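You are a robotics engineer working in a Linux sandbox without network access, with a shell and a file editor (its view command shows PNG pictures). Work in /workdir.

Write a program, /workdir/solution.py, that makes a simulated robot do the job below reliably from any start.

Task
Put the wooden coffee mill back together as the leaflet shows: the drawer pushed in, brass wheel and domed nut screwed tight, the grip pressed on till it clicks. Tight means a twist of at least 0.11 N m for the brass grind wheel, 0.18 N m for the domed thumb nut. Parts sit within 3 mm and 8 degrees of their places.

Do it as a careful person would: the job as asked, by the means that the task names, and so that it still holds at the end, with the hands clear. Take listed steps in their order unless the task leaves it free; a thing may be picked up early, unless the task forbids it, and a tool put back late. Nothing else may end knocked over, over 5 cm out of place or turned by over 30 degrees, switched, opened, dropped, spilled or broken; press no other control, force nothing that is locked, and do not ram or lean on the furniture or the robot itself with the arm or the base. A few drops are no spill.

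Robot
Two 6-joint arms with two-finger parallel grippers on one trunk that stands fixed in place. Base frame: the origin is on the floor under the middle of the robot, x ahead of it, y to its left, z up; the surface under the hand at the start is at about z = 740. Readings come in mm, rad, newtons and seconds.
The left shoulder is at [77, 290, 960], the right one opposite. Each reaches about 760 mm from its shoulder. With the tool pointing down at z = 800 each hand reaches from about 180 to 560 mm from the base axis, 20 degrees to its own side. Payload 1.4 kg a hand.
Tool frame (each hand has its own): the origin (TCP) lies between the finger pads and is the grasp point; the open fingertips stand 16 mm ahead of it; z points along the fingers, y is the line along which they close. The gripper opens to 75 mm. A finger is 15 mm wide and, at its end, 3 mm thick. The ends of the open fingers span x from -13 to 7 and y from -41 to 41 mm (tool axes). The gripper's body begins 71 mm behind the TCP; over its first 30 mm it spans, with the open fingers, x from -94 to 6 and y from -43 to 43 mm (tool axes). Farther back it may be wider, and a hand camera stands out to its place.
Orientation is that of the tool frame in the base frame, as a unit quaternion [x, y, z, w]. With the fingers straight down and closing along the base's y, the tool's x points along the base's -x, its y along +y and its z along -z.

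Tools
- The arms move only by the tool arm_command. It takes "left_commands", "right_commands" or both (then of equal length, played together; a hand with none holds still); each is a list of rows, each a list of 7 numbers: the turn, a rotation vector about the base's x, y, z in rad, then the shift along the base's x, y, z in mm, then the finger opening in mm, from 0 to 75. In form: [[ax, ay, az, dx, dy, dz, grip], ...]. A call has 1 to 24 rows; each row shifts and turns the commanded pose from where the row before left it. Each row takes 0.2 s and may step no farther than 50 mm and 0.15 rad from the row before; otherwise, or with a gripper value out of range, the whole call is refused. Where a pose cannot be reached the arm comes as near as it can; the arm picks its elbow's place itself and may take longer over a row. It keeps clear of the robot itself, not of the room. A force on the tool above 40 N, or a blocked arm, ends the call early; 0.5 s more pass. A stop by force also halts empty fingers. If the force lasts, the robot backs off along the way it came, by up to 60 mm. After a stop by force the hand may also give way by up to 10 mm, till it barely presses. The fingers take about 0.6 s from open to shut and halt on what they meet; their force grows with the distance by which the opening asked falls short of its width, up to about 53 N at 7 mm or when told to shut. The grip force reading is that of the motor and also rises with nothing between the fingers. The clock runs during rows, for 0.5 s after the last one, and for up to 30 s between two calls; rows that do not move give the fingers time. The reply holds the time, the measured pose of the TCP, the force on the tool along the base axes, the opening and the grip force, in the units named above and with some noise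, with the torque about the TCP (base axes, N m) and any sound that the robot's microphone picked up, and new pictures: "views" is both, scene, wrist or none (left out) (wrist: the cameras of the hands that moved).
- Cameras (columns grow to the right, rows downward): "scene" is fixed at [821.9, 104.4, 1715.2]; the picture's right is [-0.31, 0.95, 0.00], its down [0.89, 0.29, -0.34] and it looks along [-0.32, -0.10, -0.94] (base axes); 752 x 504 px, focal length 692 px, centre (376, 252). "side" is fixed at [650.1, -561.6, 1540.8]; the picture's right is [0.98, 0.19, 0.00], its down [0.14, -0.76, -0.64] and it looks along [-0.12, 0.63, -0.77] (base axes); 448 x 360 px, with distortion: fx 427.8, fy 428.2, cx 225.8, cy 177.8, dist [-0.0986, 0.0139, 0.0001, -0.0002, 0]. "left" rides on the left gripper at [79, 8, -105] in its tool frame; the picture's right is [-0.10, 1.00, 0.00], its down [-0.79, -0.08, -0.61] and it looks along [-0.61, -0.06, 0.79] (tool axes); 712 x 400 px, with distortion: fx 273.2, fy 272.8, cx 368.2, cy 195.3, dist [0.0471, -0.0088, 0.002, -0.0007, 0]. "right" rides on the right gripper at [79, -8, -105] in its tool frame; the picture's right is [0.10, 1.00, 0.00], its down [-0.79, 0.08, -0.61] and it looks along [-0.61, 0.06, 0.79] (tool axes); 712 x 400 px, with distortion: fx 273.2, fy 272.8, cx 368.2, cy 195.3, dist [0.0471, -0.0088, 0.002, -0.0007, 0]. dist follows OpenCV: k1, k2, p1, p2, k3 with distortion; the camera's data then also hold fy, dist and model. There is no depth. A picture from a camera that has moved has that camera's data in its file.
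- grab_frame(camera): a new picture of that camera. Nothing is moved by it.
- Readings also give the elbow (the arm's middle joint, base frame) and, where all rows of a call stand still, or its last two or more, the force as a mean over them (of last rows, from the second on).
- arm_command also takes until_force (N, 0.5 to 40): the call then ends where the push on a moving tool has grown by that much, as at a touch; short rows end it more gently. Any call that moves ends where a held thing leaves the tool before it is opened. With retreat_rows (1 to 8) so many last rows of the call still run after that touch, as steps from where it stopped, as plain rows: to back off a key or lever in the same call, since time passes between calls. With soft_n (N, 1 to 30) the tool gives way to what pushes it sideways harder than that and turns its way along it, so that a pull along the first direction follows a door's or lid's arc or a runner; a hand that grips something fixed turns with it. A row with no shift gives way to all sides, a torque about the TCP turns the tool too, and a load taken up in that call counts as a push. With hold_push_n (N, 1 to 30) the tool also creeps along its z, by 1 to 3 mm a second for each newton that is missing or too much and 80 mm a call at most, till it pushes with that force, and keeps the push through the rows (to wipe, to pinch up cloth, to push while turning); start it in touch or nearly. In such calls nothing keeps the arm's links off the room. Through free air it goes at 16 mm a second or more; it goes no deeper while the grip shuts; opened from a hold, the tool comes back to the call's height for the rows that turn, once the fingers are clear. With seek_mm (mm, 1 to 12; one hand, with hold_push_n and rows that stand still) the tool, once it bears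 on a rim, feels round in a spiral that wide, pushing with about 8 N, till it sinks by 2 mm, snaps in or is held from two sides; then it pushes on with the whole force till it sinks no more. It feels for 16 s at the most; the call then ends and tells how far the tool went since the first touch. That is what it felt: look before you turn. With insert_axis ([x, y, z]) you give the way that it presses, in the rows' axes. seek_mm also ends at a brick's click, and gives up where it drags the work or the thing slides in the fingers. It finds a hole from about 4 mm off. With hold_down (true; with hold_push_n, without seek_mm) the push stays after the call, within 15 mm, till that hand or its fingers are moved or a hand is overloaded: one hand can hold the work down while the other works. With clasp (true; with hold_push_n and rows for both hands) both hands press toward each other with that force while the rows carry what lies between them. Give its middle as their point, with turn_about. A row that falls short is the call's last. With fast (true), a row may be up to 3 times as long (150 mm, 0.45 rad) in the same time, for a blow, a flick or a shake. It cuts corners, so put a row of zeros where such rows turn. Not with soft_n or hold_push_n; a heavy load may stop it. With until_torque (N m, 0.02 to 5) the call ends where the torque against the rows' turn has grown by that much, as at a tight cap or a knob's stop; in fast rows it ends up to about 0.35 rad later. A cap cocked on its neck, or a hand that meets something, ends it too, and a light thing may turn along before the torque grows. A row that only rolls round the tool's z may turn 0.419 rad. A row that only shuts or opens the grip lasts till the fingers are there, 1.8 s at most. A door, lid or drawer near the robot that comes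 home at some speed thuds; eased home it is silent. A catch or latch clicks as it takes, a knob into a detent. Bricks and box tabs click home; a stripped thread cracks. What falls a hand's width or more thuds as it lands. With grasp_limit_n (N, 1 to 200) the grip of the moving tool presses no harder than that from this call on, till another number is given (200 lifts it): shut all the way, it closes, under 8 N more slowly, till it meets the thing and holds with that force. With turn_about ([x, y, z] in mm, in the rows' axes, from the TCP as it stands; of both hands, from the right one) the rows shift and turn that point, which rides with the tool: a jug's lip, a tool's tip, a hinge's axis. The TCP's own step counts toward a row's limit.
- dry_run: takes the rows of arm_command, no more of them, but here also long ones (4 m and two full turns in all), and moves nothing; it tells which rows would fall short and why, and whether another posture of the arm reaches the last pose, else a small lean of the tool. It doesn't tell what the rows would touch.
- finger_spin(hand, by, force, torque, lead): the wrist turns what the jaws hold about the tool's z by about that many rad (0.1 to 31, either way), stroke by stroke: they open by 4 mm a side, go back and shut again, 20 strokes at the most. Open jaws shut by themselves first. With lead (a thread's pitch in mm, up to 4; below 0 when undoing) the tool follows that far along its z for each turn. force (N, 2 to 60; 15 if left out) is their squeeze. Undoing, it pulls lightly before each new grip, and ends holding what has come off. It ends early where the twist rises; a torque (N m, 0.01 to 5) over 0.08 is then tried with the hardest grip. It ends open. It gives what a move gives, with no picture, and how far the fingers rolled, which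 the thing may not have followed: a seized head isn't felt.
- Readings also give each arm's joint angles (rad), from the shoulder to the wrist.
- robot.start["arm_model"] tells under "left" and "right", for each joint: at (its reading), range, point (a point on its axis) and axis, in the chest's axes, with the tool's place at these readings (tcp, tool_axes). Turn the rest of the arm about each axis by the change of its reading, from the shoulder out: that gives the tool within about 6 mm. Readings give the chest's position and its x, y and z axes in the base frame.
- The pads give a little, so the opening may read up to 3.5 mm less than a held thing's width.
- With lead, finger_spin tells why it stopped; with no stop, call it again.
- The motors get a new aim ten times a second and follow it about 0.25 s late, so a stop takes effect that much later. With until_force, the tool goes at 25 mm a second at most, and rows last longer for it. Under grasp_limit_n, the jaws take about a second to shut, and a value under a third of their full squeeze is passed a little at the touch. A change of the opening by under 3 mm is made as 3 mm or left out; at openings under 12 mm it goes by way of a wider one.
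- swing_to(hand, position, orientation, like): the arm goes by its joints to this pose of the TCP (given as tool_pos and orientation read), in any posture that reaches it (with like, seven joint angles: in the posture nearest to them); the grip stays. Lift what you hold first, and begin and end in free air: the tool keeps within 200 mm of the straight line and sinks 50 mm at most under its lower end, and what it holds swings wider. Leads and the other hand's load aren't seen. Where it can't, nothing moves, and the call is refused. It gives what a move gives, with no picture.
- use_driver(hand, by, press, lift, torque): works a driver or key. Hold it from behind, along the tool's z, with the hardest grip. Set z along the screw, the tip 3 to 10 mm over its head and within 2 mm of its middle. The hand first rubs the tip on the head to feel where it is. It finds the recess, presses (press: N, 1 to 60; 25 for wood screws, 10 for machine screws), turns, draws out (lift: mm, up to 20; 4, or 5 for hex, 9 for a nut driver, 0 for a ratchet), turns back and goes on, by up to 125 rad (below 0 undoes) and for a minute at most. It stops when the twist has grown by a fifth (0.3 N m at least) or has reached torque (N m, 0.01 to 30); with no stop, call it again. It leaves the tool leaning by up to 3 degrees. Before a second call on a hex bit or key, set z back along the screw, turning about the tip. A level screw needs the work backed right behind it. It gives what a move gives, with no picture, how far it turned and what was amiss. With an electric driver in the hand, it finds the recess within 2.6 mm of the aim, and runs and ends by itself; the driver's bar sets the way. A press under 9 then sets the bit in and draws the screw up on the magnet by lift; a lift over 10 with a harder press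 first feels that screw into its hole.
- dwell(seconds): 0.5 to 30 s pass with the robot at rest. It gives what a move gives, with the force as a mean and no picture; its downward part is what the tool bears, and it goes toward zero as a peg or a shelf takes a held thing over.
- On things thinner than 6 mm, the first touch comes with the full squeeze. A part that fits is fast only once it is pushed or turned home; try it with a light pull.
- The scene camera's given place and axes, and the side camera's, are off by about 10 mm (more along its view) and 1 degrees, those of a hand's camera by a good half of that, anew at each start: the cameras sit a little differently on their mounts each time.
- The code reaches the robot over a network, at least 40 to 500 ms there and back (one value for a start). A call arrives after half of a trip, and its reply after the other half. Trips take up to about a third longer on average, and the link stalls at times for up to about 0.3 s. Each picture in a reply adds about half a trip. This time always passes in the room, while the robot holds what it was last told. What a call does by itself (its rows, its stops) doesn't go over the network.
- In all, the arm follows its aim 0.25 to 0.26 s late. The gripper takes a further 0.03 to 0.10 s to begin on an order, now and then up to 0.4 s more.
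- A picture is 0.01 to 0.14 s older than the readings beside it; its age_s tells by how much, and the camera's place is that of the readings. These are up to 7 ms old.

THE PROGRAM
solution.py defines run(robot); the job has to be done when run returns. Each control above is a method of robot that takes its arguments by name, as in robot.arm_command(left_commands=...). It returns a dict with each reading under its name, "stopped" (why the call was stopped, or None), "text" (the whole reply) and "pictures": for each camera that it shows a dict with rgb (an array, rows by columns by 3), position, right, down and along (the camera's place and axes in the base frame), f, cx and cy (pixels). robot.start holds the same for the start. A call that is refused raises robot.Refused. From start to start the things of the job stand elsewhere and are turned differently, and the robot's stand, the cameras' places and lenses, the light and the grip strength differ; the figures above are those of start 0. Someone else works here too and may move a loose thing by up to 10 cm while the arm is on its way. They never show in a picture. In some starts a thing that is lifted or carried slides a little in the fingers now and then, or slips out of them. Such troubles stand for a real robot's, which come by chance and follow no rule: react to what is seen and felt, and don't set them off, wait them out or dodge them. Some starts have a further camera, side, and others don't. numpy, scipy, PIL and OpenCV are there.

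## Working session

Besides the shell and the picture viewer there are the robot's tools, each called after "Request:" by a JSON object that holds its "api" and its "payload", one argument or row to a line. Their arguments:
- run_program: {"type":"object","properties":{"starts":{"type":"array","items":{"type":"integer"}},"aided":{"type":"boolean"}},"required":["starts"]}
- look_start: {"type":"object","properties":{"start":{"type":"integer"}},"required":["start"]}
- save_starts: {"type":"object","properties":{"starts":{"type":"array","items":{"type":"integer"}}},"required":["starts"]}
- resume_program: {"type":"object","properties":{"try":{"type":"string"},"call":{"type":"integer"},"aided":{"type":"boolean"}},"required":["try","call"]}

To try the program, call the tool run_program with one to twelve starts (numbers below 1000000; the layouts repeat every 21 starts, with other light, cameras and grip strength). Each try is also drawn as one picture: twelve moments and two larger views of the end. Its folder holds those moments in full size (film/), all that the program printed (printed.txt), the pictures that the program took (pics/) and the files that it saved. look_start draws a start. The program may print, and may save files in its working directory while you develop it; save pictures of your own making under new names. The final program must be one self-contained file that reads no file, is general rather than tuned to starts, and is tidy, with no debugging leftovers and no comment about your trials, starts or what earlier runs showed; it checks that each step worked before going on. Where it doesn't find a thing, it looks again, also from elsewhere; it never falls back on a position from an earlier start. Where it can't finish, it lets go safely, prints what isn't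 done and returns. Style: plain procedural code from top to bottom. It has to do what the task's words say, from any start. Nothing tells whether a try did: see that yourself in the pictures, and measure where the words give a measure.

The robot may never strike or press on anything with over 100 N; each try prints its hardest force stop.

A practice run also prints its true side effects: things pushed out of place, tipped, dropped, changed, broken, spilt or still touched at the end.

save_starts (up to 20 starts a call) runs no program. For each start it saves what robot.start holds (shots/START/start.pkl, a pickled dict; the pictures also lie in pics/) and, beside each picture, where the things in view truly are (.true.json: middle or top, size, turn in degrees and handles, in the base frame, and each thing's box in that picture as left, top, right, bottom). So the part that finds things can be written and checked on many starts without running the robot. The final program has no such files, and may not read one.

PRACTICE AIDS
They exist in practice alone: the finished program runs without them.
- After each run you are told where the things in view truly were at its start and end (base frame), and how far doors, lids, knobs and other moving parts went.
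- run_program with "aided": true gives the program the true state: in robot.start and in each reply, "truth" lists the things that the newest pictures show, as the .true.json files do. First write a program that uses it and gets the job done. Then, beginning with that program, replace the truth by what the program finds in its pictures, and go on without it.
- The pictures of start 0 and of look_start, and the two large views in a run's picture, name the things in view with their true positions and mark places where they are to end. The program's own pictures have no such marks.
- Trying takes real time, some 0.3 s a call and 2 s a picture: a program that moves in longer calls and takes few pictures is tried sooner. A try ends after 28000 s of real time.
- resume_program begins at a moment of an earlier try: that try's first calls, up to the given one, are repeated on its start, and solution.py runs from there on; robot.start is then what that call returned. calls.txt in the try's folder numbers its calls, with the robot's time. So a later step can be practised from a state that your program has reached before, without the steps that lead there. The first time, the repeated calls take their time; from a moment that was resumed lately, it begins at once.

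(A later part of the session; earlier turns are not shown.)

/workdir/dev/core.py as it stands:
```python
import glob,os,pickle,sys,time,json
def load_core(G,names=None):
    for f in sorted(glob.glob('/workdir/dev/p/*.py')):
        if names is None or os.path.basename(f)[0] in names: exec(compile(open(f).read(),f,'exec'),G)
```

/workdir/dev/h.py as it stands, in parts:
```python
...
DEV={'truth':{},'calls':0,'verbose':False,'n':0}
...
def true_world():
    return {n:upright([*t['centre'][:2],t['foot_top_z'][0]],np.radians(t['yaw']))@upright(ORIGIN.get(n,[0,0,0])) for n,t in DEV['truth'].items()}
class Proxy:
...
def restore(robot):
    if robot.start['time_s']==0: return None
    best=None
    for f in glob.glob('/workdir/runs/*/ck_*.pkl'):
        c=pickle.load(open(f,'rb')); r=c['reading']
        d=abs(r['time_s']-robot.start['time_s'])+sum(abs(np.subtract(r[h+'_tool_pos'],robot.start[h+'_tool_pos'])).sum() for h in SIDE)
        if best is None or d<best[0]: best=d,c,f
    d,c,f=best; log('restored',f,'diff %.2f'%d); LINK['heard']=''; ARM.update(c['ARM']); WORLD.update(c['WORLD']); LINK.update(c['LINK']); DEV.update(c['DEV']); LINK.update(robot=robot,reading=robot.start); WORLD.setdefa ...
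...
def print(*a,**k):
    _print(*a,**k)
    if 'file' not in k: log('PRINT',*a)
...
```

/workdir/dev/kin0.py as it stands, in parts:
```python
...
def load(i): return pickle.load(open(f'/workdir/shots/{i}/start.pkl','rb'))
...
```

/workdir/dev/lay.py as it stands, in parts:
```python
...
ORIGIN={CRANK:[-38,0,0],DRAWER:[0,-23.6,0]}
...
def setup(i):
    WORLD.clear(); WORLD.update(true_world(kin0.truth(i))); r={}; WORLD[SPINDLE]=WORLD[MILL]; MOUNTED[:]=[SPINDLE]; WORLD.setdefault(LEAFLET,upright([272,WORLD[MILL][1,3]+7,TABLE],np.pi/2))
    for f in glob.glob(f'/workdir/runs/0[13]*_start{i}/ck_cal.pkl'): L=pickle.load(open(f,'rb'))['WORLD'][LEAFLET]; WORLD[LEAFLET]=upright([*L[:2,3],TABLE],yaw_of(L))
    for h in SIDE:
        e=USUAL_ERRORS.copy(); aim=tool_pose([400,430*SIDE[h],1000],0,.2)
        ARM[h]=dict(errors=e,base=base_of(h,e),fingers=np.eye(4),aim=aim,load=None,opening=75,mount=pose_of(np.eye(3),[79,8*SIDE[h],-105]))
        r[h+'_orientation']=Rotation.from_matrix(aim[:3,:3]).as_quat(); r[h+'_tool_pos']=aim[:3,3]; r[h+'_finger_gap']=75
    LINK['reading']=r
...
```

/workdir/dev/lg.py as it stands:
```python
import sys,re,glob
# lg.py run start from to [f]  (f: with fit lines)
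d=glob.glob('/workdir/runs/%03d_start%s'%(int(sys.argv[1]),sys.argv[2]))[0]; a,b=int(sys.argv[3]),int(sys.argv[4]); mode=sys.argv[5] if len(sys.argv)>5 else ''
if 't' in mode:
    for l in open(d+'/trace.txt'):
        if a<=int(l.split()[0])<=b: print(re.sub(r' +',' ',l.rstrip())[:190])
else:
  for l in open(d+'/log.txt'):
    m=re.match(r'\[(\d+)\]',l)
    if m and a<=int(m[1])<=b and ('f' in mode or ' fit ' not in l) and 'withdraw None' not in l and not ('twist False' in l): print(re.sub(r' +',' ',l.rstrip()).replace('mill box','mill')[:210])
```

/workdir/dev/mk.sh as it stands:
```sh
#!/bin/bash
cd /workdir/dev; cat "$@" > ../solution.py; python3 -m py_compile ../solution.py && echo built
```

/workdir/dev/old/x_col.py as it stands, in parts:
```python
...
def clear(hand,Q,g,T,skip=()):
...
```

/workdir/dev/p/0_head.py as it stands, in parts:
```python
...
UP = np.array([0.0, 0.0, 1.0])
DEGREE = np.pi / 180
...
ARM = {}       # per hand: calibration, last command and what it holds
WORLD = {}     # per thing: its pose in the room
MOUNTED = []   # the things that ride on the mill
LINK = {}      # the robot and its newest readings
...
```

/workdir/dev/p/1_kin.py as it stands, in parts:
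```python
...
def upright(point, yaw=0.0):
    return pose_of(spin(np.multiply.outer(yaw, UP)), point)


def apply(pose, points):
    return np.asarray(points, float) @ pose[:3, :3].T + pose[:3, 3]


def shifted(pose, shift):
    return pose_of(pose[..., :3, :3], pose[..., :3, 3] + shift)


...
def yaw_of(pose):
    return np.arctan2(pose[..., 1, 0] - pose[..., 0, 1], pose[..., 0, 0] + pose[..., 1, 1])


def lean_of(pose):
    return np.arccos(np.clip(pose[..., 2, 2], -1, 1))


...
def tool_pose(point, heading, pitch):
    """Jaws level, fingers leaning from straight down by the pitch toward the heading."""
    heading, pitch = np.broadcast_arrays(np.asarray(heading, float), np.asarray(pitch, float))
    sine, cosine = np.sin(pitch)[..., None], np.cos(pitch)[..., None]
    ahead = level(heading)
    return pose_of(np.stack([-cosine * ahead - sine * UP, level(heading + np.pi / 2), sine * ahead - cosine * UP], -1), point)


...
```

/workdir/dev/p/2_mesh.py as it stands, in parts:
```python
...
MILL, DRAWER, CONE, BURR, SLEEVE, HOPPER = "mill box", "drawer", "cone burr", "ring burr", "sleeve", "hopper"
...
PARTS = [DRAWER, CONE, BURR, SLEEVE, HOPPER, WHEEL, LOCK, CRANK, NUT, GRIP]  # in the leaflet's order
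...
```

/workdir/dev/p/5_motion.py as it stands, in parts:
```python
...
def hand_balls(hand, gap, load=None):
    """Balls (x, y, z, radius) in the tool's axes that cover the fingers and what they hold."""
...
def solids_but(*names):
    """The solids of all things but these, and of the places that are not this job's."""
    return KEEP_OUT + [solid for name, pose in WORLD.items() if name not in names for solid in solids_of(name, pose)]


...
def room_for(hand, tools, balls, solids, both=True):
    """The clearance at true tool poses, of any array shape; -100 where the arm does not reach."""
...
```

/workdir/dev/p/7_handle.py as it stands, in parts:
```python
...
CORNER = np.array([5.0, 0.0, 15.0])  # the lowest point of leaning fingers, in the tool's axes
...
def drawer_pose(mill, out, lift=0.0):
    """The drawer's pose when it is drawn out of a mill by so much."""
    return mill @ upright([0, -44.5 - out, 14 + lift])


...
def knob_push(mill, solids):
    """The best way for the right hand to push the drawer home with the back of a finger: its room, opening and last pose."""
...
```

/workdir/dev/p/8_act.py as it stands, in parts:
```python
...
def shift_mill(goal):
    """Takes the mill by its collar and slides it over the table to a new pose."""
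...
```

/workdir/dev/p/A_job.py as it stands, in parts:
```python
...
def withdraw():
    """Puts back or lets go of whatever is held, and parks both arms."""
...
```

```bash
cd /workdir/dev; python3 lg.py 42 3 0 3000 | cut -c1-200 | head -70
```

```text
[78] located hopper True [ 433.1 -245.6 740. ]
[78] located drawer True [ 738. -100.6 739.9]
[78] located ring burr True [ 466.2 -150. 739.9]
[78] located crank True [565.1 98.1 740.6]
[78] located brass wheel True [396.8 92.8 740.4]
[78] located lock ring True [511.1 235.6 740.6]
[78] located grip True [494.6 106.6 740.6]
[78] located cone burr True [601.1 -62.3 739.8]
[78] located domed nut True [617.2 45.6 740.7]
[78] located sleeve True [ 507.4 -215.3 739.5]
[79] survey errors [2.3 1.7 1.5 1.9 1.6 0.9 2.3 1.9 1.5 1.2]
[80] CK cal call 80 t 177.2 cpu 36
[81] take drawer right hd 9 p 58 [ 739. -100.3 740. ] cpu 52
[86] shut at [22.8 4.1 40.8]
[88] took drawer gap 6.9
[94] put down [ 680. -200. 740.]
[95] shift [0. 0.] -48
[99] shut at [69.4 0. 73. ]
[111] shifted [2.3 0.2] -1.0 TRUE mill [-0. 0. 0.] yaw 0.0 tilt 0 | mill [501. -13.] 35.0 0
[111] take drawer right hd 20 p 40 [ 683.7 -199. 739.7] cpu 54
[116] shut at [18.4 13.7 27.2]
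[118] took drawer gap 29.0
[123] drawer [ 2.3 -142.1 29.6] yaw -0.3 lean 0.6 TRUE drawer [ 4.5 -142.7 29. ] yaw 0.0 tilt 1 | mill [501. -13.] 35.0 0
[131] drawer [ -0.3 -94. 15.7] yaw 0.3 lean 0.0 TRUE drawer [ 0.9 -93.8 15. ] yaw 0.0 tilt 0 | mill [501. -13.] 35.0 0
[141] home [ 0. -44. 14.] yaw 0.0 lean 0.0 TRUE drawer [ -0.3 -44.4 14. ] yaw -1.0 tilt 0 | mill [501. -13.] 35.0 0
[142] CK drawer call 142 t 310.7 cpu 55
[146] shift [-2.3 -0.2] 49
[150] shut at [70.7 0.3 71.9]
[159] shifted [ 2.2 -1.9] -0.6 TRUE mill [0. 0. 0.] yaw 0.0 tilt 0 | mill [502. -15.] 83.0 0
[160] CK rest call 160 t 350.1 cpu 60
[161] take cone burr right hd 75 p 43 [601. -62.4 740. ] cpu 60
[167] shut at [15.9 0.7 25.9]
[169] took cone burr gap 16.6
[169] ease 122
[175] hold [ 1.2 1.1 202.5] yaw -124.6 lean 0.3 tip [-0.3 0.3]
[191] lower True [ 1. -0.2 85.1] yaw -125.0 lean 0.2 TRUE cone burr [ 0. 0. 85.] yaw -62.0 tilt 1 | mill [502. -15.] 83.0 0
[196] seated cone burr 0.7 [ 0.6 -0.2 85.7] yaw -125.0 lean 0.3 TRUE cone burr [ 0. 0. 85.] yaw -62.0 tilt 0 | mill [502. -15.] 83.0 0
[197] CK cone_burr call 197 t 415.4 cpu 62
[200] take ring burr right hd 45 p 37 [ 466.4 -149.7 740. ] cpu 62
[205] shut at [ 8.2 0.8 22.3]
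[207] took ring burr gap 43.0
[207] ease 114
[213] hold [ -2.3 2.2 202. ] yaw -95.3 lean 0.5 tip [ 0.4 -0.1]
[227] lower True [ 0.7 -0.8 86.1] yaw -95.0 lean 0.3 TRUE ring burr [-1. -0.1 85. ] yaw -14.0 tilt 0 | mill [502. -15.] 83.0 0
[232] seated ring burr 2.7 [-0.7 0.8 87.7] yaw -95.0 lean 0.8 TRUE ring burr [-1. -0.1 85. ] yaw -14.0 tilt 0 | mill [502. -15.] 83.0 0
[232] PRINT Trying again, as the ring burr has not gone down to its place.
[235] PRINT Trying again, as the ring burr has not gone down to its place.
[236] PRINT Trying again, as the ring burr has not gone down to its place.
[237] PRINT FAILED in ring_burr 237 run
[237] rss 271 cpu 63.849889221
```

```bash
cd /workdir/dev; python3 lg.py 42 7 0 3000 | cut -c1-200 | head -50; echo; python3 lg.py 42 12 0 3000 | cut -c1-200 | tail -25
```

```text
[76] located hopper True [ 434. -252.1 740.4]
[76] located drawer True [690.5 -82.9 740. ]
[76] located ring burr True [ 469.1 -128.1 740. ]
[76] located crank True [527.4 174.7 740.7]
[76] located brass wheel True [407.8 109.8 740.6]
[76] located lock ring True [402.2 161.3 740.3]
[76] located grip True [514.9 123.8 740.6]
[76] located cone burr True [ 549.4 -124.9 739.8]
[76] located domed nut True [620.4 52.4 740.7]
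[76] located sleeve True [ 584. -197.1 739.9]
[77] survey errors [2.2 1.8 1.3 2.1 2. 0.5 1.3 1.7 1. 1.3]
[78] CK cal call 78 t 165.5 cpu 38
[79] shift [0. 0.] -32
[83] shut at [69.5 0.1 72.1]
[92] shifted [-0.7 1.5] 3.6 TRUE mill [0. 0. 0.] yaw 0.0 tilt 0 | mill [470. -3.] 74.0 0
[92] take drawer right hd 11 p 49 [690.8 -82.4 740. ] cpu 47
[100] unsettled [-1.1 -0.3 -1. ]
[100] shut at [17.8 14.8 25.3]
[102] took drawer gap 28.9
[109] drawer [ 2.2 -143.3 30.3] yaw -0.7 lean 0.9 TRUE drawer [ 3.1 -143.4 29. ] yaw 0.0 tilt 1 | mill [470. -3.] 74.0 0
[111] unsettled [-1.4 2.2 -2.4]
[119] drawer [ -0.5 -93.5 16.4] yaw -0.6 lean 1.0 TRUE drawer [ 0.9 -94.2 16. ] yaw 1.0 tilt 1 | mill [470. -3.] 74.0 0
[121] PRINT Trying again, as there is no room to push the drawer home.
[123] PRINT Trying again, as there is no room to push the drawer home.
[124] PRINT Trying again, as there is no room to push the drawer home.
[125] PRINT FAILED in drawer 125 ine 1824, in fit_drawer
[125] rss 263 cpu 48.711285679

[126] drawer [ -0.7 -92.3 15.1] yaw -0.3 lean 0.5 TRUE drawer [ 0.2 -92.8 14. ] yaw 0.0 tilt 0 | mill [444. -11.] 79.0 0
[136] home [ 0. -44. 14.] yaw 0.0 lean 0.1 TRUE drawer [ -1.1 -44.2 14. ] yaw 0.0 tilt 0 | mill [444. -11.] 79.0 0
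[137] CK drawer call 137 t 263.2 cpu 51
[142] CK rest call 142 t 276.2 cpu 55
[143] take cone burr right hd 30 p 37 [560. -97.4 740. ] cpu 55
[150] shut at [11.7 0.2 28.1]
[152] took cone burr gap 15.5
[152] ease 129
[158] hold [ -0.9 1.3 203. ] yaw -69.9 lean 1.0 tip [ 0.3 -0.2]
[173] lower True [ 0.9 -0.5 85.6] yaw -69.8 lean 0.4 TRUE cone burr [ 0. 0. 85.] yaw 28.0 tilt 1 | mill [444. -11.] 79.0 0
[178] seated cone burr 2.1 [ 0.2 0.2 87.1] yaw -69.7 lean 1.3 TRUE cone burr [ 0. 0. 85.] yaw 28.0 tilt 0 | mill [444. -11.] 79.0 0
[179] CK cone_burr call 179 t 336.0 cpu 56
[182] take ring burr right hd 50 p 40 [ 456.1 -121.7 740. ] cpu 57
[187] shut at [ 9.3 0.3 21.2]
[189] took ring burr gap 42.9
[189] ease 115
[196] hold [ -2.5 1.8 200.8] yaw -89.8 lean 0.4 tip [ 0.2 -0. ]
[199] unsettled [-0.5 0.9 -2.6]
[212] lower True [ 1.2 -1.1 86.8] yaw -90.0 lean 0.4 TRUE ring burr [ 0. 0. 85.] yaw -3.0 tilt 1 | mill [444. -11.] 79.0 0
[217] seated ring burr 3.8 [-1.2 1.3 88.8] yaw -89.9 lean 0.4 TRUE ring burr [ 0. 0. 85.] yaw -3.0 tilt 0 | mill [444. -11.] 79.0 0
[217] PRINT Trying again, as the ring burr has not gone down to its place.
[220] PRINT Trying again, as the ring burr has not gone down to its place.
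[221] PRINT Trying again, as the ring burr has not gone down to its place.
[222] PRINT FAILED in ring_burr 222 run
[222] rss 282 cpu 58.719205839
```

```bash
cd /workdir/runs; for d in 042_*; do echo $d; grep -h "seated" $d/log.txt | sed -E 's/ +/ /g; s/\| mill.*//' | cut -c1-140; done; ls 042_start12 | grep -i "c21[3-7]"
```

```text
042_start0
[187] seated cone burr 1.2 [ 0.4 -0.2 86.2] yaw -79.8 lean 0.2 TRUE cone burr [-0.2 -1. 85. ] yaw 4.0 tilt 0 
[230] seated ring burr 1.4 [ 0.4 -0.2 86.4] yaw -79.6 lean 0.3 TRUE ring burr [-0.2 -1. 85. ] yaw 5.0 tilt 0 
[269] seated sleeve 0.8 [ 0.5 -0.5 111.8] yaw -80.0 lean 0.2 TRUE sleeve [ 0. 0. 111.] yaw 14.0 tilt 0 
[307] seated hopper 0.5 [ 0.2 -0.7 91.5] yaw 0.8 lean 0.4 TRUE hopper [-0.2 -1. 91. ] yaw 1.0 tilt 0 
[339] seated brass wheel 8.5 [ 0. 0.2 149.5] yaw -84.5 lean 0.6 TRUE brass wheel [ 0. 0. 149.] yaw -2.0 tilt 0 
[344] seated brass wheel 9.4 [ -0.5 2. 150.4] yaw -84.5 lean 0.9 TRUE brass wheel [ 0. 0. 149.] yaw -2.0 tilt 0 
[402] seated brass wheel 1.6 [ -1.4 1.4 142.6] yaw -0.3 lean 1.3 TRUE brass wheel [ 0. 0. 141.] yaw 62.0 tilt 0 
[438] seated lock ring -0.1 [ -0.4 -0.3 153.3] yaw -55.1 lean 0.8 TRUE lock ring [ 0. 0. 153.] yaw 18.0 tilt 0 
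[467] seated crank 1.0 [ -0.2 0.3 162.5] yaw 3.7 lean 4.3 TRUE crank [ 0.4 -0.6 155. ] yaw 5.0 tilt 4 
[498] seated domed nut 6.4 [ -0.1 -0.2 183.4] yaw -135.1 lean 0.3 TRUE domed nut [ 0. 0. 183.] yaw -62.0 tilt 0 
[502] seated domed nut 6.8 [ -0.2 0.3 183.8] yaw -135.2 lean 0.9 TRUE domed nut [ 0. 0. 183.] yaw -62.0 tilt 0 
[570] seated domed nut 0.5 [ -0.1 0.1 177.5] yaw -0.1 lean 0.4 TRUE domed nut [ 0. 0. 177.] yaw -26.0 tilt 0 
[574] seated crank 0.1 [ -0.1 0.2 161.6] yaw 2.1 lean 0.4 TRUE crank [ 0.1 0.4 161. ] yaw 2.0 tilt 0 
[600] seated grip 1.8 [ 77.7 3. 171. ] yaw -110.1 lean 0.2 TRUE grip [ 77.8 2.2 170. ] yaw -12.0 tilt 0 
[617] seated grip 1.0 [ 77.9 3.3 170.1] yaw -110.0 lean 0.1 TRUE grip [ 78. 3.2 169. ] yaw -12.0 tilt 0 
042_start10
[185] seated cone burr 0.8 [ 1.3 -0.2 85.8] yaw -105.1 lean 1.1 TRUE cone burr [ 1. -0.2 85. ] yaw -11.0 tilt 0 
[228] seated ring burr 1.0 [ 0.1 0.1 86. ] yaw -65.1 lean 0.4 TRUE ring burr [-0. -0. 85.] yaw 12.0 tilt 0 
[262] seated sleeve 0.2 [ 0.8 -0.3 111.2] yaw -95.0 lean 0.4 TRUE sleeve [ 1. -0.2 111. ] yaw 21.0 tilt 0 
[306] seated hopper 0.9 [-0.5 0.1 91.9] yaw -6.0 lean 0.2 TRUE hopper [-0. -0. 91.] yaw -5.0 tilt 0 
[315] seated hopper 1.1 [-0.8 0.3 92.1] yaw -0.4 lean 0.4 TRUE hopper [-0. -0. 91.] yaw 2.0 tilt 0 
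[348] seated brass wheel 9.4 [ 0.5 0.8 150.4] yaw -109.9 lean 1.5 TRUE brass wheel [ -0. -0. 149.] yaw -2.0 tilt 0 
[353] seated brass wheel 9.9 [ -0.6 2. 150.8] yaw -110.0 lean 0.8 TRUE brass wheel [ -0. -0. 149.] yaw -2.0 tilt 0 
[409] seated brass wheel 0.5 [ -0.4 0.7 141.5] yaw -0.1 lean 0.9 TRUE brass wheel [ -0. -0. 141.] yaw 61.0 tilt 0 
[440] seated lock ring 0.1 [ -1. -0.1 153.5] yaw -135.2 lean 0.6 TRUE lock ring [ -0. -0. 153.] yaw -63.0 tilt 0 
[473] seated crank 1.4 [ -0.5 0.1 162.9] yaw 2.2 lean 4.6 TRUE crank [ 0.6 -0.2 155. ] yaw 6.0 tilt 4 
[482] seated crank 1.4 [ -0.6 0.2 162.9] yaw 4.7 lean 4.5 TRUE crank [ 0.2 0.6 155. ] yaw 8.0 tilt 4 
[512] seated domed nut 6.9 [ -0.7 -0.5 183.9] yaw -139.9 lean 0.9 TRUE domed nut [ -0. -0. 183.] yaw -80.0 tilt 0 
[516] seated domed nut 5.9 [ 0.4 -1.3 182.9] yaw -139.8 lean 0.7 TRUE domed nut [ -0. -0. 183.] yaw -80.0 tilt 0 
[582] seated domed nut 1.3 [ -0.5 -0.1 178.3] yaw 0.3 lean 0.7 TRUE domed nut [ -0. -0. 177.] yaw -45.0 tilt 0 
[586] seated crank 0.2 [ -0.4 0.3 161.7] yaw 2.1 lean 0.3 TRUE crank [ 0. 1.1 161. ] yaw 1.0 tilt 0 
[640] seated grip 2.1 [ 77.6 3.4 171.4] yaw -134.9 lean 0.5 TRUE grip [ 79. 3. 170.] yaw -74.0 tilt 0 
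[654] seated grip 1.2 [ 77.5 3.3 170.5] yaw -134.8 lean 0.0 TRUE grip [ 78. 3.2 169. ] yaw -74.0 tilt 0 
042_start12
[178] seated cone burr 2.1 [ 0.2 0.2 87.1] yaw -69.7 lean 1.3 TRUE cone burr [ 0. 0. 85.] yaw 28.0 tilt 0 
[217] seated ring burr 3.8 [-1.2 1.3 88.8] yaw -89.9 lean 0.4 TRUE ring burr [ 0. 0. 85.] yaw -3.0 tilt 0 
042_start13
[168] seated cone burr 1.1 [ 1. -0.2 86.1] yaw -55.0 lean 0.7 TRUE cone burr [ 0.2 -1. 85. ] yaw 71.0 tilt 0 
[237] seated ring burr 0.9 [-0.3 0.4 85.9] yaw -80.3 lean 1.4 TRUE ring burr [-1. -0.2 85. ] yaw -8.0 tilt 0 
[280] seated sleeve 0.1 [ 0.6 -0.1 111.1] yaw -39.9 lean 0.7 TRUE sleeve [ 0. 0. 111.] yaw 30.0 tilt 0 
[317] seated hopper 0.9 [ 0.7 -0.3 91.9] yaw 5.9 lean 0.4 TRUE hopper [ 0.2 -1. 91. ] yaw 5.0 tilt 0 
[326] seated hopper 0.9 [-0. -0.4 91.9] yaw 0.0 lean 0.3 TRUE hopper [-0.8 -1.2 91. ] yaw 0.0 tilt 0 
[357] seated brass wheel 9.0 [ 0.4 -0.4 150. ] yaw -104.6 lean 1.8 TRUE brass wheel [ 0. 0. 149.] yaw -20.0 tilt 0 
[360] seated brass wheel 9.2 [ 0.9 0.1 150.2] yaw -104.6 lean 0.8 TRUE brass wheel [ 0. 0. 149.] yaw -20.0 tilt 0 
[420] seated brass wheel 1.4 [ 0.3 1.1 142.4] yaw 0.1 lean 0.7 TRUE brass wheel [ 0. 0. 141.] yaw 44.0 tilt 0 
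[450] seated lock ring 0.6 [ -0.6 -0.4 154. ] yaw -100.1 lean 1.1 TRUE lock ring [ -1. -0.2 153. ] yaw 11.0 tilt 0 
[478] seated crank 1.3 [ -0.6 -0.2 162.8] yaw 3.0 lean 4.9 TRUE crank [ -0.6 -0.5 155. ] yaw 4.0 tilt 4 
[509] seated domed nut 6.6 [ -0.6 -0.9 183.6] yaw -90.1 lean 0.2 TRUE domed nut [ 0. 0. 183.] yaw -28.0 tilt 0 
[513] seated domed nut 6.4 [ -0.6 -1.1 183.4] yaw -90.1 lean 0.2 TRUE domed nut [ 0. 0. 183.] yaw -28.0 tilt 0 
[581] seated domed nut 0.5 [ -0.1 -1.4 177.5] yaw 0.1 lean 0.2 TRUE domed nut [ 0. 0. 177.] yaw 14.0 tilt 0 
[585] seated crank 0.2 [ 0.1 -0.1 161.7] yaw 1.9 lean 0.6 TRUE crank [ -0.5 0.5 161. ] yaw 2.0 tilt 0 
[611] seated grip 2.3 [ 78. 3.2 171.3] yaw -80.1 lean 0.3 TRUE grip [ 78. 3.3 170. ] yaw 25.0 tilt 0 
[627] seated grip 0.7 [ 77.7 2.4 169.6] yaw -80.0 lean 0.4 TRUE grip [ 77. 3.1 169. ] yaw 25.0 tilt 0 
042_start3
[196] seated cone burr 0.7 [ 0.6 -0.2 85.7] yaw -125.0 lean 0.3 TRUE cone burr [ 0. 0. 85.] yaw -62.0 tilt 0 
[232] seated ring burr 2.7 [-0.7 0.8 87.7] yaw -95.0 lean 0.8 TRUE ring burr [-1. -0.1 85. ] yaw -14.0 tilt 0 
042_start6
[179] seated cone burr 0.7 [-0.1 -0.2 85.7] yaw -100.0 lean 0.3 TRUE cone burr [-1. 0.1 85. ] yaw -31.0 tilt 0 
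[217] seated ring burr 1.3 [ 0.3 -0.1 86.3] yaw -95.0 lean 0.4 TRUE ring burr [-1. 0.1 85. ] yaw -9.0 tilt 0 
[256] seated sleeve 0.7 [ 0.4 -0.5 111.7] yaw -79.9 lean 0.3 TRUE sleeve [ 0. 0. 111.] yaw 1.0 tilt 0 
[297] seated hopper 0.9 [ 0.4 -0.7 91.9] yaw 0.3 lean 0.1 TRUE hopper [ 0. 0. 91.] yaw 1.0 tilt 0 
[331] seated brass wheel 9.1 [ 0.8 0.2 150.1] yaw -129.5 lean 1.0 TRUE brass wheel [ 0. 0. 149.] yaw -58.0 tilt 0 
[336] seated brass wheel 9.2 [ -0.2 0.8 150.2] yaw -129.5 lean 1.0 TRUE brass wheel [ 0. 0. 149.] yaw -58.0 tilt 0 
[396] seated brass wheel 1.2 [ -0.8 0.6 142.2] yaw -0.1 lean 2.0 TRUE brass wheel [ 0. 0. 141.] yaw 7.0 tilt 0 
[427] seated lock ring 0.3 [ -0.4 -0.4 153.7] yaw -125.2 lean 0.8 TRUE lock ring [ -1. 0.1 153. ] yaw -30.0 tilt 0 
[458] seated crank 1.3 [ -0.7 0.2 162.8] yaw 3.9 lean 4.1 TRUE crank [ -0.2 0.8 155. ] yaw 5.0 tilt 4 
[489] seated domed nut 7.2 [ 0.4 0. 184.2] yaw -140.7 lean 1.9 TRUE domed nut [ 0. 0. 183.] yaw -77.0 tilt 0 
[493] seated domed nut 6.7 [ 0.1 -0.3 183.7] yaw -140.7 lean 1.0 TRUE domed nut [ 0. 0. 183.] yaw -77.0 tilt 0 
[563] seated domed nut 0.5 [ 0.8 -0.4 177.5] yaw -0.2 lean 0.4 TRUE domed nut [ 0. 0. 177.] yaw -42.0 tilt 0 
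[567] seated crank 0.5 [ 0.4 0.2 162. ] yaw 2.0 lean 0.3 TRUE crank [ 0.4 0.7 161. ] yaw 2.0 tilt 0 
[593] seated grip 2.4 [ 78. 3.1 171.2] yaw -115.1 lean 0.5 TRUE grip [ 78.8 3.8 170. ] yaw 0.0 tilt 0 
[608] seated grip 1.1 [ 77.8 3.1 169.9] yaw -114.9 lean 0.4 TRUE grip [ 78.8 3.8 169. ] yaw 0.0 tilt 0 
042_start7
042_start8
[220] seated cone burr 1.2 [ 0.8 -0.5 86.2] yaw -89.8 lean 0.7 TRUE cone burr [-0.2 -1. 85. ] yaw 8.0 tilt 0 
[257] seated ring burr 0.8 [ 0.3 0.1 85.8] yaw -124.6 lean 1.1 TRUE ring burr [-0.2 -1. 85. ] yaw -36.0 tilt 0 
[295] seated sleeve -0.3 [ 0.7 -0.3 110.7] yaw -84.9 lean 0.4 TRUE sleeve [ 0.8 -1.2 111. ] yaw 23.0 tilt 0 
[334] seated hopper 0.6 [ 0.6 -0.4 91.6] yaw -0.8 lean 0.0 TRUE hopper [ 0.8 -1.2 91. ] yaw -1.0 tilt 0 
[365] seated brass wheel 8.6 [ 0.2 0.1 149.6] yaw -124.7 lean 0.9 TRUE brass wheel [ -0. 0. 149.] yaw -39.0 tilt 0 
[368] seated brass wheel 8.6 [ 0.2 -0. 149.6] yaw -124.7 lean 1.4 TRUE brass wheel [ -0. 0. 149.] yaw -39.0 tilt 0 
[430] seated brass wheel -0.3 [ 0.2 0. 140.7] yaw 0.0 lean 1.5 TRUE brass wheel [ -0. 0. 141.] yaw 25.0 tilt 0 
[460] seated lock ring -0.1 [ 0.2 -0.4 153.3] yaw -124.9 lean 1.4 TRUE lock ring [ -0.2 -1. 153. ] yaw -37.0 tilt 0 
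[493] seated crank 0.8 [ -0. 0.1 162.3] yaw 6.0 lean 2.8 TRUE crank [ 0.6 -0.2 156. ] yaw 6.0 tilt 4 
[523] seated domed nut 6.4 [ -0.1 0.2 183.4] yaw -149.7 lean 0.3 TRUE domed nut [ -0. 0. 183.] yaw -44.0 tilt 0 
[527] seated domed nut 5.8 [ -0.6 -0.2 182.8] yaw -150.0 lean 0.5 TRUE domed nut [ -0. 0. 183.] yaw -44.0 tilt 0 
[607] seated domed nut 0.4 [ -0.1 0.1 177.4] yaw 0.1 lean 1.1 TRUE domed nut [ -0. 0. 177.] yaw -39.0 tilt 0 
[611] seated crank 0.2 [ 0.1 0.8 161.7] yaw 0.8 lean 0.4 TRUE crank [ -0.2 0.8 161. ] yaw 0.0 tilt 0 
[642] seated grip 1.7 [ 77.9 1.7 170.7] yaw -124.8 lean 0.4 TRUE grip [ 78.6 1. 170. ] yaw -8.0 tilt 0 
[657] seated grip 0.4 [ 77.8 1.5 169.4] yaw -124.7 lean 0.9 TRUE grip [ 78.6 1. 169. ] yaw -8.0 tilt 0 
ov_033_c216_box_right.jpg
ov_034_c216_box_left.jpg
ov_035_c216_box_right.jpg
ov_036_c216_box_left.jpg
```

```bash
cd /workdir/dev; R=../runs/042_start12; python3 tile.py 2 0.6 1 $R/ov_035_c216_box_right.jpg $R/ov_036_c216_box_left.jpg; cat tile.py lay.py | head -60; python3 lg.py 42 12 212 218 f
```

```text
import sys,cv2,numpy as np
def tile(ims,cols,out,scale=1.0,labels=None):
    h=max(i.shape[0] for i in ims); w=max(i.shape[1] for i in ims)
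    rows=-(-len(ims)//cols); T=np.zeros((rows*h,cols*w,3),np.uint8)
    for k,im in enumerate(ims):
        im=im.copy()
        if labels: cv2.putText(im,str(labels[k]),(4,16),0,0.5,(0,255,255),1)
        T[k//cols*h:k//cols*h+im.shape[0],k%cols*w:k%cols*w+im.shape[1]]=im
    if scale!=1: T=cv2.resize(T,None,fx=scale,fy=scale,interpolation=cv2.INTER_CUBIC if scale>1 else cv2.INTER_AREA)
    cv2.imwrite(out,T)
def gam(im,g=0.6): return (255*(im/255.)**g).astype(np.uint8)
if __name__=='__main__':
    cols=int(sys.argv[1]); sc=float(sys.argv[2]); g=float(sys.argv[3])
    tile([gam(cv2.imread(f),g) for f in sys.argv[4:]],cols,'/workdir/v/a.png',sc,[f.split('/')[-1][:-4] for f in sys.argv[4:]])
from core import *; load_core(globals())
import kin0
np.set_printoptions(precision=1,suppress=True,linewidth=170)
NAMES={'table mill box':MILL,'grounds tray':DRAWER,'cone burr':CONE,'ring burr':BURR,'white sleeve':SLEEVE,'green hopper':HOPPER,'brass grind wheel':WHEEL,'red lock ring':LOCK,'black crank':CRANK,'domed thumb nut':NUT,'wooden crank grip':GRIP,'leaflet':LEAFLET}
ORIGIN={CRANK:[-38,0,0],DRAWER:[0,-23.6,0]}
def true_world(T):
    return {NAMES[n]:upright([*t['centre'][:2],TABLE],np.radians(t['yaw']))@upright(ORIGIN.get(NAMES[n],[0,0,0])) for n,t in T.items() if n in NAMES}
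def setup(i):
    WORLD.clear(); WORLD.update(true_world(kin0.truth(i))); r={}; WORLD[SPINDLE]=WORLD[MILL]; MOUNTED[:]=[SPINDLE]; WORLD.setdefault(LEAFLET,upright([272,WORLD[MILL][1,3]+7,TABLE],np.pi/2))
    for f in glob.glob(f'/workdir/runs/0[13]*_start{i}/ck_cal.pkl'): L=pickle.load(open(f,'rb'))['WORLD'][LEAFLET]; WORLD[LEAFLET]=upright([*L[:2,3],TABLE],yaw_of(L))
    for h in SIDE:
        e=USUAL_ERRORS.copy(); aim=tool_pose([400,430*SIDE[h],1000],0,.2)
        ARM[h]=dict(errors=e,base=base_of(h,e),fingers=np.eye(4),aim=aim,load=None,opening=75,mount=pose_of(np.eye(3),[79,8*SIDE[h],-105]))
        r[h+'_orientation']=Rotation.from_matrix(aim[:3,:3]).as_quat(); r[h+'_tool_pos']=aim[:3,3]; r[h+'_finger_gap']=75
    LINK['reading']=r
def fat(v): v['image']=cv2.GaussianBlur(v['rgb'],(0,0),0.6); return v
def load_run(i,pat='036'):
    D=pickle.load(open(glob.glob(f'/workdir/runs/{pat}_start{i}/views.pkl')[-1],'rb')); ARM.update(D['ARM'])
    for v in D['views']+[D['scene'],D['late']]+D['extra']+D['early']: fat(v)
    return D
[212] lower True [ 1.2 -1.1 86.8] yaw -90.0 lean 0.4 TRUE ring burr [ 0. 0. 85.] yaw -3.0 tilt 1 | mill [444. -11.] 79.0 0
[216] fit 2 mill 0.79/446 d[-1. -0.5 0.5] 0.1
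[216] fit 2 mill 0.89/344 d[ 1.3 0.7 -0.8] 0.1 ring burr 0.50/107 d[-0.5 -0.2 0. ] 0.4
[217] seated ring burr 3.8 [-1.2 1.3 88.8] yaw -89.9 lean 0.4 TRUE ring burr [ 0. 0. 85.] yaw -3.0 tilt 0 | mill [444. -11.] 79.0 0
[217] PRINT Trying again, as the ring burr has not gone down to its place.
```

View /workdir/v/a.png

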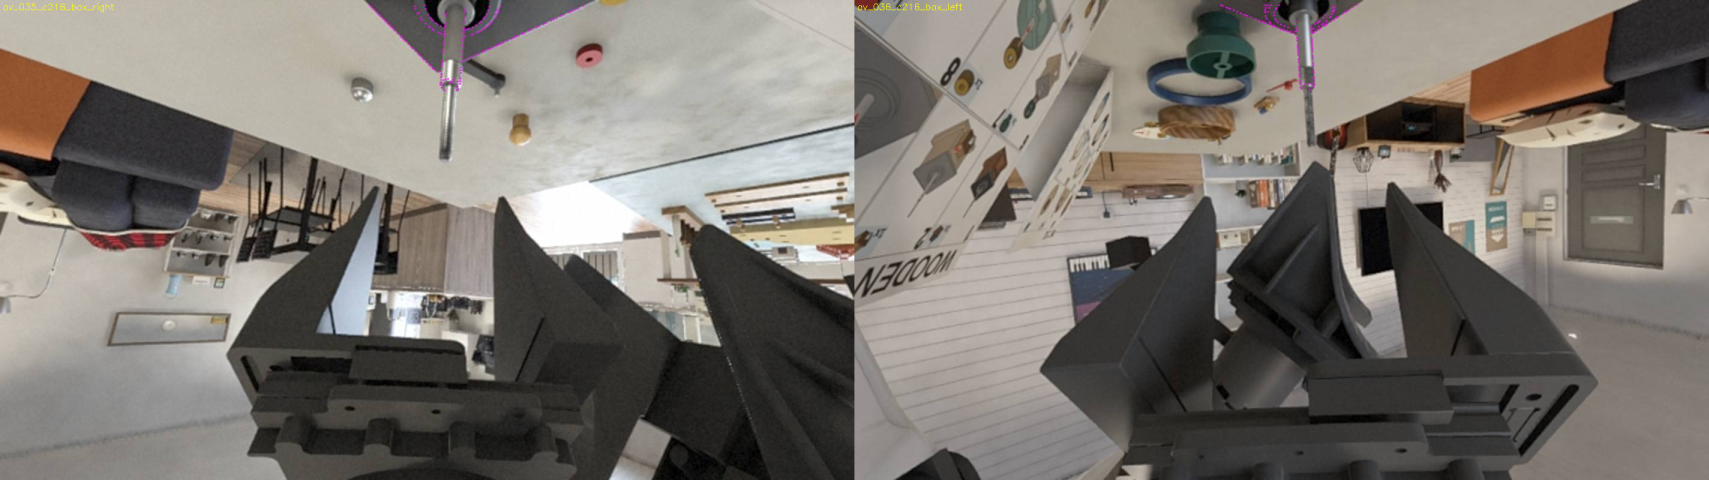

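```bash
cd /workdir/dev; cat > t33.py <<'E'
from lay import *
for S,pat in ((7,'fit_118_box'),(13,None)):
    d=f'/workdir/runs/042_start{S}/'
    print(sorted(f.split('/')[-1] for f in glob.glob(d+'fit_1[0-3]*')))
setup(7)
f=sorted(glob.glob('/workdir/runs/042_start7/fit_1[12]*'))[-1]
D=pickle.load(open(f,'rb')); WORLD.clear(); WORLD.update(D['WORLD']); ARM.update(D['ARM']); MOUNTED[:]=D['MOUNTED']
print(f, knob_push(WORLD[MILL],solids_but(DRAWER))[:2])
for n in WORLD:
    if n not in (DRAWER,): print(n, knob_push(WORLD[MILL],solids_but(DRAWER,n))[:2], WORLD[n][:3,3])
E
python3 t33.py; python3 lg.py 42 13 78 145 | cut -c1-170
```

```text
['fit_108_box.pkl', 'fit_118_box.pkl']
['fit_103_box.pkl', 'fit_115_box.pkl', 'fit_126_box.pkl', 'fit_136_burr.pkl']
/workdir/runs/042_start7/fit_118_box.pkl (np.float64(-1.5646052495235345), np.int64(0))
mill box (np.float64(16.629757580771972), np.int64(0)) [469.8  -3.5 740.5]
leaflet (np.float64(-1.5646052495235345), np.int64(0)) [267.4   2.7 743.5]
hopper (np.float64(-1.5646052495235345), np.int64(0)) [ 433.4 -251.5  740. ]
ring burr (np.float64(-1.5646052495235345), np.int64(0)) [ 469.1 -128.1  740. ]
crank (np.float64(-1.5646052495235345), np.int64(0)) [527.  174.9 740. ]
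brass wheel (np.float64(-1.5646052495235345), np.int64(0)) [407.5 109.8 740. ]
lock ring (np.float64(-1.5646052495235345), np.int64(0)) [402.  161.2 740. ]
grip (np.float64(-1.5646052495235345), np.int64(0)) [514.9 123.8 740. ]
cone burr (np.float64(-1.5646052495235345), np.int64(0)) [ 549.4 -124.4  740. ]
domed nut (np.float64(-1.5646052495235345), np.int64(0)) [620.   52.8 740. ]
sleeve (np.float64(-1.5646052495235345), np.int64(0)) [ 583.8 -196.4  740. ]
spindle (np.float64(-1.5646052495235345), np.int64(0)) [469.8  -3.5 740.5]
[78] CK cal call 78 t 196.6 cpu 39
[79] take drawer right hd 15 p 58 [751.4 -91.2 740. ] cpu 52
[83] shut at [22.3 4.1 40.4]
[85] took drawer gap 7.0
[92] put down [ 680. -160. 740.]
[93] take drawer right hd 19 p 55 [ 680.5 -159.7 739.6] cpu 53
[97] shut at [20.8 13.9 23.5]
[99] took drawer gap 28.9
[104] drawer [ 0.9 -143.9 28.4] yaw 0.6 lean 1.4 TRUE drawer [ 3.5 -144.2 27. ] yaw 1.0 tilt 1 | mill [451. 3.] 79.0 0
[110] unsettled [-2.1 2.1 -0.9]
[116] drawer [ 0.1 -92.5 15.7] yaw -1.1 lean 0.6 TRUE drawer [ 0.4 -93.8 15. ] yaw 0.0 tilt 1 | mill [451. 3.] 79.0 0
[118] PRINT Trying again, as there is no room to push the drawer home.
[127] home [ 0. -43.5 14. ] yaw 0.0 lean 0.1 TRUE drawer [ -1.1 -44.2 14. ] yaw 0.0 tilt 0 | mill [451. 3.] 79.0 0
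[128] CK drawer call 128 t 323.7 cpu 54
[133] CK rest call 133 t 338.7 cpu 58
[134] take cone burr right hd 15 p 40 [ 545.8 -109.1 740. ] cpu 58
[139] shut at [13.7 0.7 27. ]
[141] took cone burr gap 15.9
[141] ease 130
```

```bash
cd /workdir/dev; cat > t33.py <<'E'
from lay import *
setup(7)
f=sorted(glob.glob('/workdir/runs/042_start7/fit_1[12]*'))[-1]
D=pickle.load(open(f,'rb')); WORLD.clear(); WORLD.update(D['WORLD']); ARM.update(D['ARM']); MOUNTED[:]=D['MOUNTED']
mill=WORLD[MILL]; print(np.degrees(yaw_of(mill)),np.degrees(lean_of(mill)))
np.set_printoptions(precision=0)
for gap in (0,30,60):
  H,P=np.meshgrid(np.arange(-20,61,5)*DEGREE,np.arange(10,70,8)*DEGREE)
  tools=tool_pose(apply(drawer_pose(mill,0),[2,-31.5,17]),yaw_of(mill)+H,P)@upright(-CORNER-[0,gap/2,0])
  for nm,sol in (('all',solids_but(DRAWER)),('nomill',solids_but(DRAWER,MILL))):
    if nm=='nomill' and gap: continue
    print(gap,nm); print(np.min([room_for("right", shifted(tools, lift * UP - out * mill[:3, 1]), hand_balls("right", gap), sol, False) for out, lift in ((0, 0), (60, 0), (60, 30))], axis=0))
E
python3 t33.py
```

```text
74.95947983724801 0.07267113683290147
0 all
[[-100. -100. -100. -100. -100. -100. -100. -100. -100. -100. -100. -100. -100. -100. -100. -100. -100.]
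 [-100. -100. -100. -100. -100. -100. -100. -100. -100. -100. -100. -100. -100. -100. -100. -100. -100.]
 [-100. -100. -100. -100. -100. -100. -100. -100. -100. -100. -100. -100. -100. -100. -100. -100. -100.]
 [-100. -100. -100. -100. -100. -100. -100. -100. -100. -100. -100. -100. -100. -100. -100. -100. -100.]
 [  -7.   -7.   -7.   -6. -100. -100. -100. -100. -100. -100. -100. -100. -100. -100. -100. -100. -100.]
 [ -13.  -13.  -13.  -10.   -6.   -1. -100. -100. -100. -100. -100. -100. -100. -100. -100. -100. -100.]
 [ -14.  -13.  -10.   -9.   -5.   -1.    0. -100. -100. -100. -100. -100. -100. -100. -100. -100. -100.]
 [ -15.  -15.  -15.  -10.   -6.  -19.  -10. -100. -100. -100. -100. -100. -100. -100. -100. -100. -100.]]
0 nomill
[[-100. -100. -100. -100. -100. -100. -100. -100. -100. -100. -100. -100. -100. -100. -100. -100. -100.]
 [-100. -100. -100. -100. -100. -100. -100. -100. -100. -100. -100. -100. -100. -100. -100. -100. -100.]
 [-100. -100. -100. -100. -100. -100. -100. -100. -100. -100. -100. -100. -100. -100. -100. -100. -100.]
 [-100. -100. -100. -100. -100. -100. -100. -100. -100. -100. -100. -100. -100. -100. -100. -100. -100.]
 [  12.    9.    6.    3. -100. -100. -100. -100. -100. -100. -100. -100. -100. -100. -100. -100. -100.]
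 [  20.   22.   20.   17.   13.    9. -100. -100. -100. -100. -100. -100. -100. -100. -100. -100. -100.]
 [   5.    5.    8.   13.    2.    1.    0. -100. -100. -100. -100. -100. -100. -100. -100. -100. -100.]
 [  -8.   -5.   -1.   -1.   -6.  -19.  -10. -100. -100. -100. -100. -100. -100. -100. -100. -100. -100.]]
30 all
[[-100. -100. -100. -100. -100. -100. -100. -100. -100. -100. -100. -100. -100. -100. -100. -100. -100.]
 [-100. -100. -100. -100. -100. -100. -100. -100. -100. -100. -100. -100. -100. -100. -100. -100. -100.]
 [-100. -100. -100. -100. -100. -100. -100. -100. -100. -100. -100. -100. -100. -100. -100. -100. -100.]
 [-100. -100. -100. -100. -100. -100. -100. -100. -100. -100. -100. -100. -100. -100. -100. -100. -100.]
 [  -7.   -7.   -7. -100. -100. -100. -100. -100. -100. -100. -100. -100. -100. -100. -100. -100. -100.]
 [ -13.  -13.  -13.  -10.   -6. -100. -100. -100. -100. -100. -100. -100. -100. -100. -100. -100. -100.]
 [ -14.  -13.  -10.   -9.   -5.   -1. -100. -100. -100. -100. -100. -100. -100. -100. -100. -100. -100.]
 [ -15.  -15.  -15.  -10.  -20.   -9.   -1. -100. -100. -100. -100. -100. -100. -100. -100. -100. -100.]]
60 all
[[-100. -100. -100. -100. -100. -100. -100. -100. -100. -100. -100. -100. -100. -100. -100. -100. -100.]
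 [-100. -100. -100. -100. -100. -100. -100. -100. -100. -100. -100. -100. -100. -100. -100. -100. -100.]
 [-100. -100. -100. -100. -100. -100. -100. -100. -100. -100. -100. -100. -100. -100. -100. -100. -100.]
 [-100. -100. -100. -100. -100. -100. -100. -100. -100. -100. -100. -100. -100. -100. -100. -100. -100.]
 [  -7.   -7. -100. -100. -100. -100. -100. -100. -100. -100. -100. -100. -100. -100. -100. -100. -100.]
 [ -13.  -13.  -13.  -10. -100. -100. -100. -100. -100. -100. -100. -100. -100. -100. -100. -100. -100.]
 [ -14.  -13.  -10.   -9.   -5. -100. -100. -100. -100. -100. -100. -100. -100. -100. -100. -100. -100.]
 [ -15.  -15.  -15.  -20.   -8.   -1. -100. -100. -100. -100. -100. -100. -100. -100. -100. -100. -100.]]
```

```bash
cd /workdir/dev; cat > t34.py <<'E'
from lay import *
import sys
def tw(T): return {n:upright([*t['centre'][:2],t['foot_top_z'][0]],np.radians(t['yaw']))@upright(ORIGIN.get(n,[0,0,0])) for n,t in T.items()}
for d in sorted(glob.glob('/workdir/runs/%s_start*'%sys.argv[1])):
    out=[]
    for n in ['drawer','rest']+[n.replace(' ','_') for n in PARTS[1:]]:
        try: T=tw(pickle.load(open(d+f'/ck_{n}.pkl','rb'))['DEV']['truth'])
        except Exception: break
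        out.append(-44.5-(np.linalg.inv(T[MILL])@T[DRAWER])[1,3])
    print(d[-12:],np.array(out))
E
python3 t34.py 042; python3 t34.py 041; ls ../runs/042_start3 | grep -v -E "^(ov|fit)_"; python3 - <<'E'
import pickle
import sys; sys.path.insert(0,'/workdir/dev')
c=pickle.load(open('/workdir/runs/042_start3/ck_rest.pkl','rb'))
print(c['DEV']['truth']['drawer'],c['DEV']['truth']['mill box'])
E
```

```text
s/042_start0 [-0.7  0.5  0.5  0.5  0.5  0.5  0.5  0.5  0.5  0.5  0.5]
/042_start10 [-0.3  0.5  0.5  0.5  0.5  0.5 -0.5 -0.5 -0.5 -0.5 -0.5]
/042_start12 [-0.3 -0.3 -0.3]
/042_start13 [-0.3 -0.3 -0.3 -0.3 -0.3 -0.3 -0.3 -0.3 -0.3 -0.3 -0.3]
s/042_start3 [-0.1  2.4  2.4]
s/042_start6 [ 0.1 -0.9 -0.9 -0.9 -0.9 -0.9 -0.9 -0.9 -0.9 -0.8 -0.8]
s/042_start7 []
s/042_start8 [0.3 0.5 0.5 0.5 0.5 0.5 0.5 0.5 0.5 0.5 0.5]
s/041_start1 [0.3 0.1 0.1 0.1 0.1 0.1 0.1 0.1 0.1 0.1]
/041_start15 [-0.1  2.9  2.9  2.9  2.9  2.9]
s/041_start2 [-0. -0. -0.]
s/041_start4 [-0.7  1.1  1.1  1.1  1.1  1.1]
s/041_start5 [-0.3 -0.3 -0.3 -0.3 -0.3 -0.3]
s/041_start9 [ 0.4 -0.5 -0.5 -0.5 -0.5 -0.5]
calls.txt
ck_cal.pkl
ck_cone_burr.pkl
ck_drawer.pkl
ck_rest.pkl
film
film.png
log.txt
pics
printed.txt
solution.py
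trace.txt
{'name': 'grounds tray', 'centre': [525.0, -19.0, 773.0], 'size': [56.0, 106.0, 38.0], 'yaw': 82.0, 'tilt': 0, 'foot_top_z': [754.0, 792.0]} {'name': 'table mill box', 'centre': [502.0, -15.0, 835.0], 'size': [128.0, 128.0, 190.0], 'yaw': 83.0, 'tilt': 0, 'foot_top_z': [740.0, 930.0]}
```

```bash
cd /workdir/dev; python3 lg.py 42 3 142 160 t | cut -c1-175; python3 lg.py 42 3 142 160 f | cut -c1-150; python3 lg.py 41 15 80 200 | grep -i -E "shift|home"
```

```text
143 let_go withdraw r 2 t 312.0 [545.2 -92.2 815. ] hd 75 p 50 lag [-1.4 0.1 -2.9] 0.6 F [0.5 0. 0.4] gap 41.2 0.1
144 follow glide r 7 t 314.1 [544.7 -92.6 847.8] hd 75 p 50 lag [-1.7 -0.6 -5.7] 0.4 F [-0.1 -0.6 -1. ] gap 41.2 0.1
145 follow travel r 17 t 318.2 [ 390.7 -400.6 1019.1] hd 0 p 20 lag [ 3.2 0. -0.7] 0.4 F [1.7 0.1 0.5] gap 41.2 0.1
147 follow travel r 20 t 327.1 [443.3 -27.3 864.7] hd 15 p 49 lag [1.1 0.2 2.6] 0.1 F [ 0.6 -0.5 0.1] gap 75.0 0.1
149 follow glide r 7 t 329.8 [486.7 -13.5 853. ] hd 15 p 49 lag [-0.6 1. 1.8] 0.4 F [-0.8 -0.1 0.2] gap 75.0 0.1
150 follow glide r 9 t 332.3 [487.1 -15.1 840.5] hd 15 p 49 lag [1.1 1. 3.7] 0.4 F [0.1 0.3 1. ] gap 75.0 0.1
151 shut_on g r 3 t 333.7 [486.2 -15.3 839.8] hd 13 p 49 lag [0.6 0.3 3.1] 1.2 F [-2.8 0.9 1.8] gap 56.8 48.5
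152 follow shift_mill r 12 t 336.8 [490.7 -22.7 840.6] hd 62 p 49 lag [ -1.2 -9.9 -10.9] 4.4 F [ 1. 0.3 -0.8] gap 56.8 48.8
153 follow glide r 6 t 338.7 [490.7 -23. 840.1] hd 62 p 49 lag [-0.1 -0.2 -0.4] 0.1 F [-0.9 -0.1 0.2] gap 56.8 48.6
155 follow glide r 8 t 341.8 [490.6 -22.9 850.8] hd 62 p 49 lag [-1.2 -0.6 -4.6] 0.8 F [ 0.6 -0.1 0.7] gap 74.8 0.0
156 follow glide r 8 t 344.0 [467.7 -62.7 866.7] hd 62 p 48 lag [ 0. 0.9 -2. ] 0.3 F [ 0.8 -0.1 -0.7] gap 74.8 0.1
158 follow travel r 17 t 348.7 [ 391.5 -399.8 1021.4] hd -0 p 20 lag [ 1.9 1.1 -1.3] 0.4 F [ 0.1 -0.4 -0.3] gap 74.8 0.2
[142] CK drawer call 142 t 310.7 cpu 55
[146] fit 1 mill 0.94/359 d[0.2 0.2 0. ] 0.0
[146] fit 1 hopper 0.81/147 d[-0.1 -0. -0. ] 0.1
[146] fit 1 ring burr 0.89/62 d[ 0.1 -0. -0. ] 0.0
[146] fit 1 crank 0.93/68 d[-0. 0. 0.] 0.0
[146] fit 1 brass wheel 1.00/32 d[-0. -0.1 -0. ] 0.0
[146] fit 1 lock ring 1.00/26 d[-0. -0.1 -0. ] 0.0
[146] fit 1 grip 0.90/21 d[-0. 0. -0.] 0.0
[146] fit 1 cone burr 0.97/34 d[-0.1 -0. 0. ] 0.0
[146] fit 1 domed nut 0.96/26 d[-0. -0. -0.] 0.0
[146] fit 1 sleeve 1.00/18 d[-0.1 0.1 -0. ] 0.0
[146] shift [-2.3 -0.2] 49
[148] fit 1 mill 0.82/661 d[-0.1 0.3 -0.1] 0.2
[148] fit 1 mill 0.82/661 d[-0.1 0.3 -0.1] 0.2
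[150] shut at [70.7 0.3 71.9]
[154] fit 1 mill 0.66/648 d[ 0.6 -0.2 0.1] 0.2
[154] fit 1 mill 0.67/636 d[ 0.5 1. -0.2] 0.2
[157] fit 1 mill 0.84/673 d[-0.3 -0.4 0.3] 0.1
[157] fit 1 mill 0.84/673 d[-0.3 -0.4 0.3] 0.1
[159] shifted [ 2.2 -1.9] -0.6 TRUE mill [0. 0. 0.] yaw 0.0 tilt 0 | mill [502. -15.] 83.0 0
[160] CK rest call 160 t 350.1 cpu 60
[81] shift [0. 0.] -48
[97] shifted [ 0.2 -0.8] -0.7 TRUE mill [-0. 0. 0.] yaw 0.0 tilt 0 | mill [464. -3.] 56.0 0
[134] home [ 0. -44. 14.] yaw 0.0 lean 0.1 TRUE drawer [ -0.4 -44.4 14. ] yaw 0.0 tilt 0 | mill [464. -3.] 56.0 0
[137] shift [0.7 1.3] 48
[154] shifted [0.8 0.4] -0.1 TRUE mill [0. 0. 0.] yaw 0.0 tilt 0 | mill [464. -3.] 104.0 0
```

```bash
cd /workdir/dev; cat > e23.py <<'E'
def dout(tag):
    LINK['robot'].grab_frame(camera='scene'); T=true_world(); m=DEV['truth'][MILL]
    print(tag,'out %.1f'%(-44.5-(np.linalg.inv(T[MILL])@T[DRAWER])[1,3]),m['centre'],m['yaw'],m['tilt'],DEV['truth'][DRAWER]['centre'],DEV['truth'][DRAWER]['tilt'])
def run(robot):
    robot=Proxy(robot); restore(robot)
    dout('start')
    real=robot.r.arm_command
    class R2:
        start=robot.start; Refused=robot.Refused
        def __getattr__(s,k): return getattr(robot,k)
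        def arm_command(s,**kw):
            r=robot.arm_command(**kw); dout(sys._getframe(2).f_code.co_name+' '+sys._getframe(3).f_code.co_name); return r
    LINK['robot']=R2()
    withdraw()
    shift_mill(LINK['first'])
E
./mk.sh p/*.py h.py e23.py
```

```text
built
```

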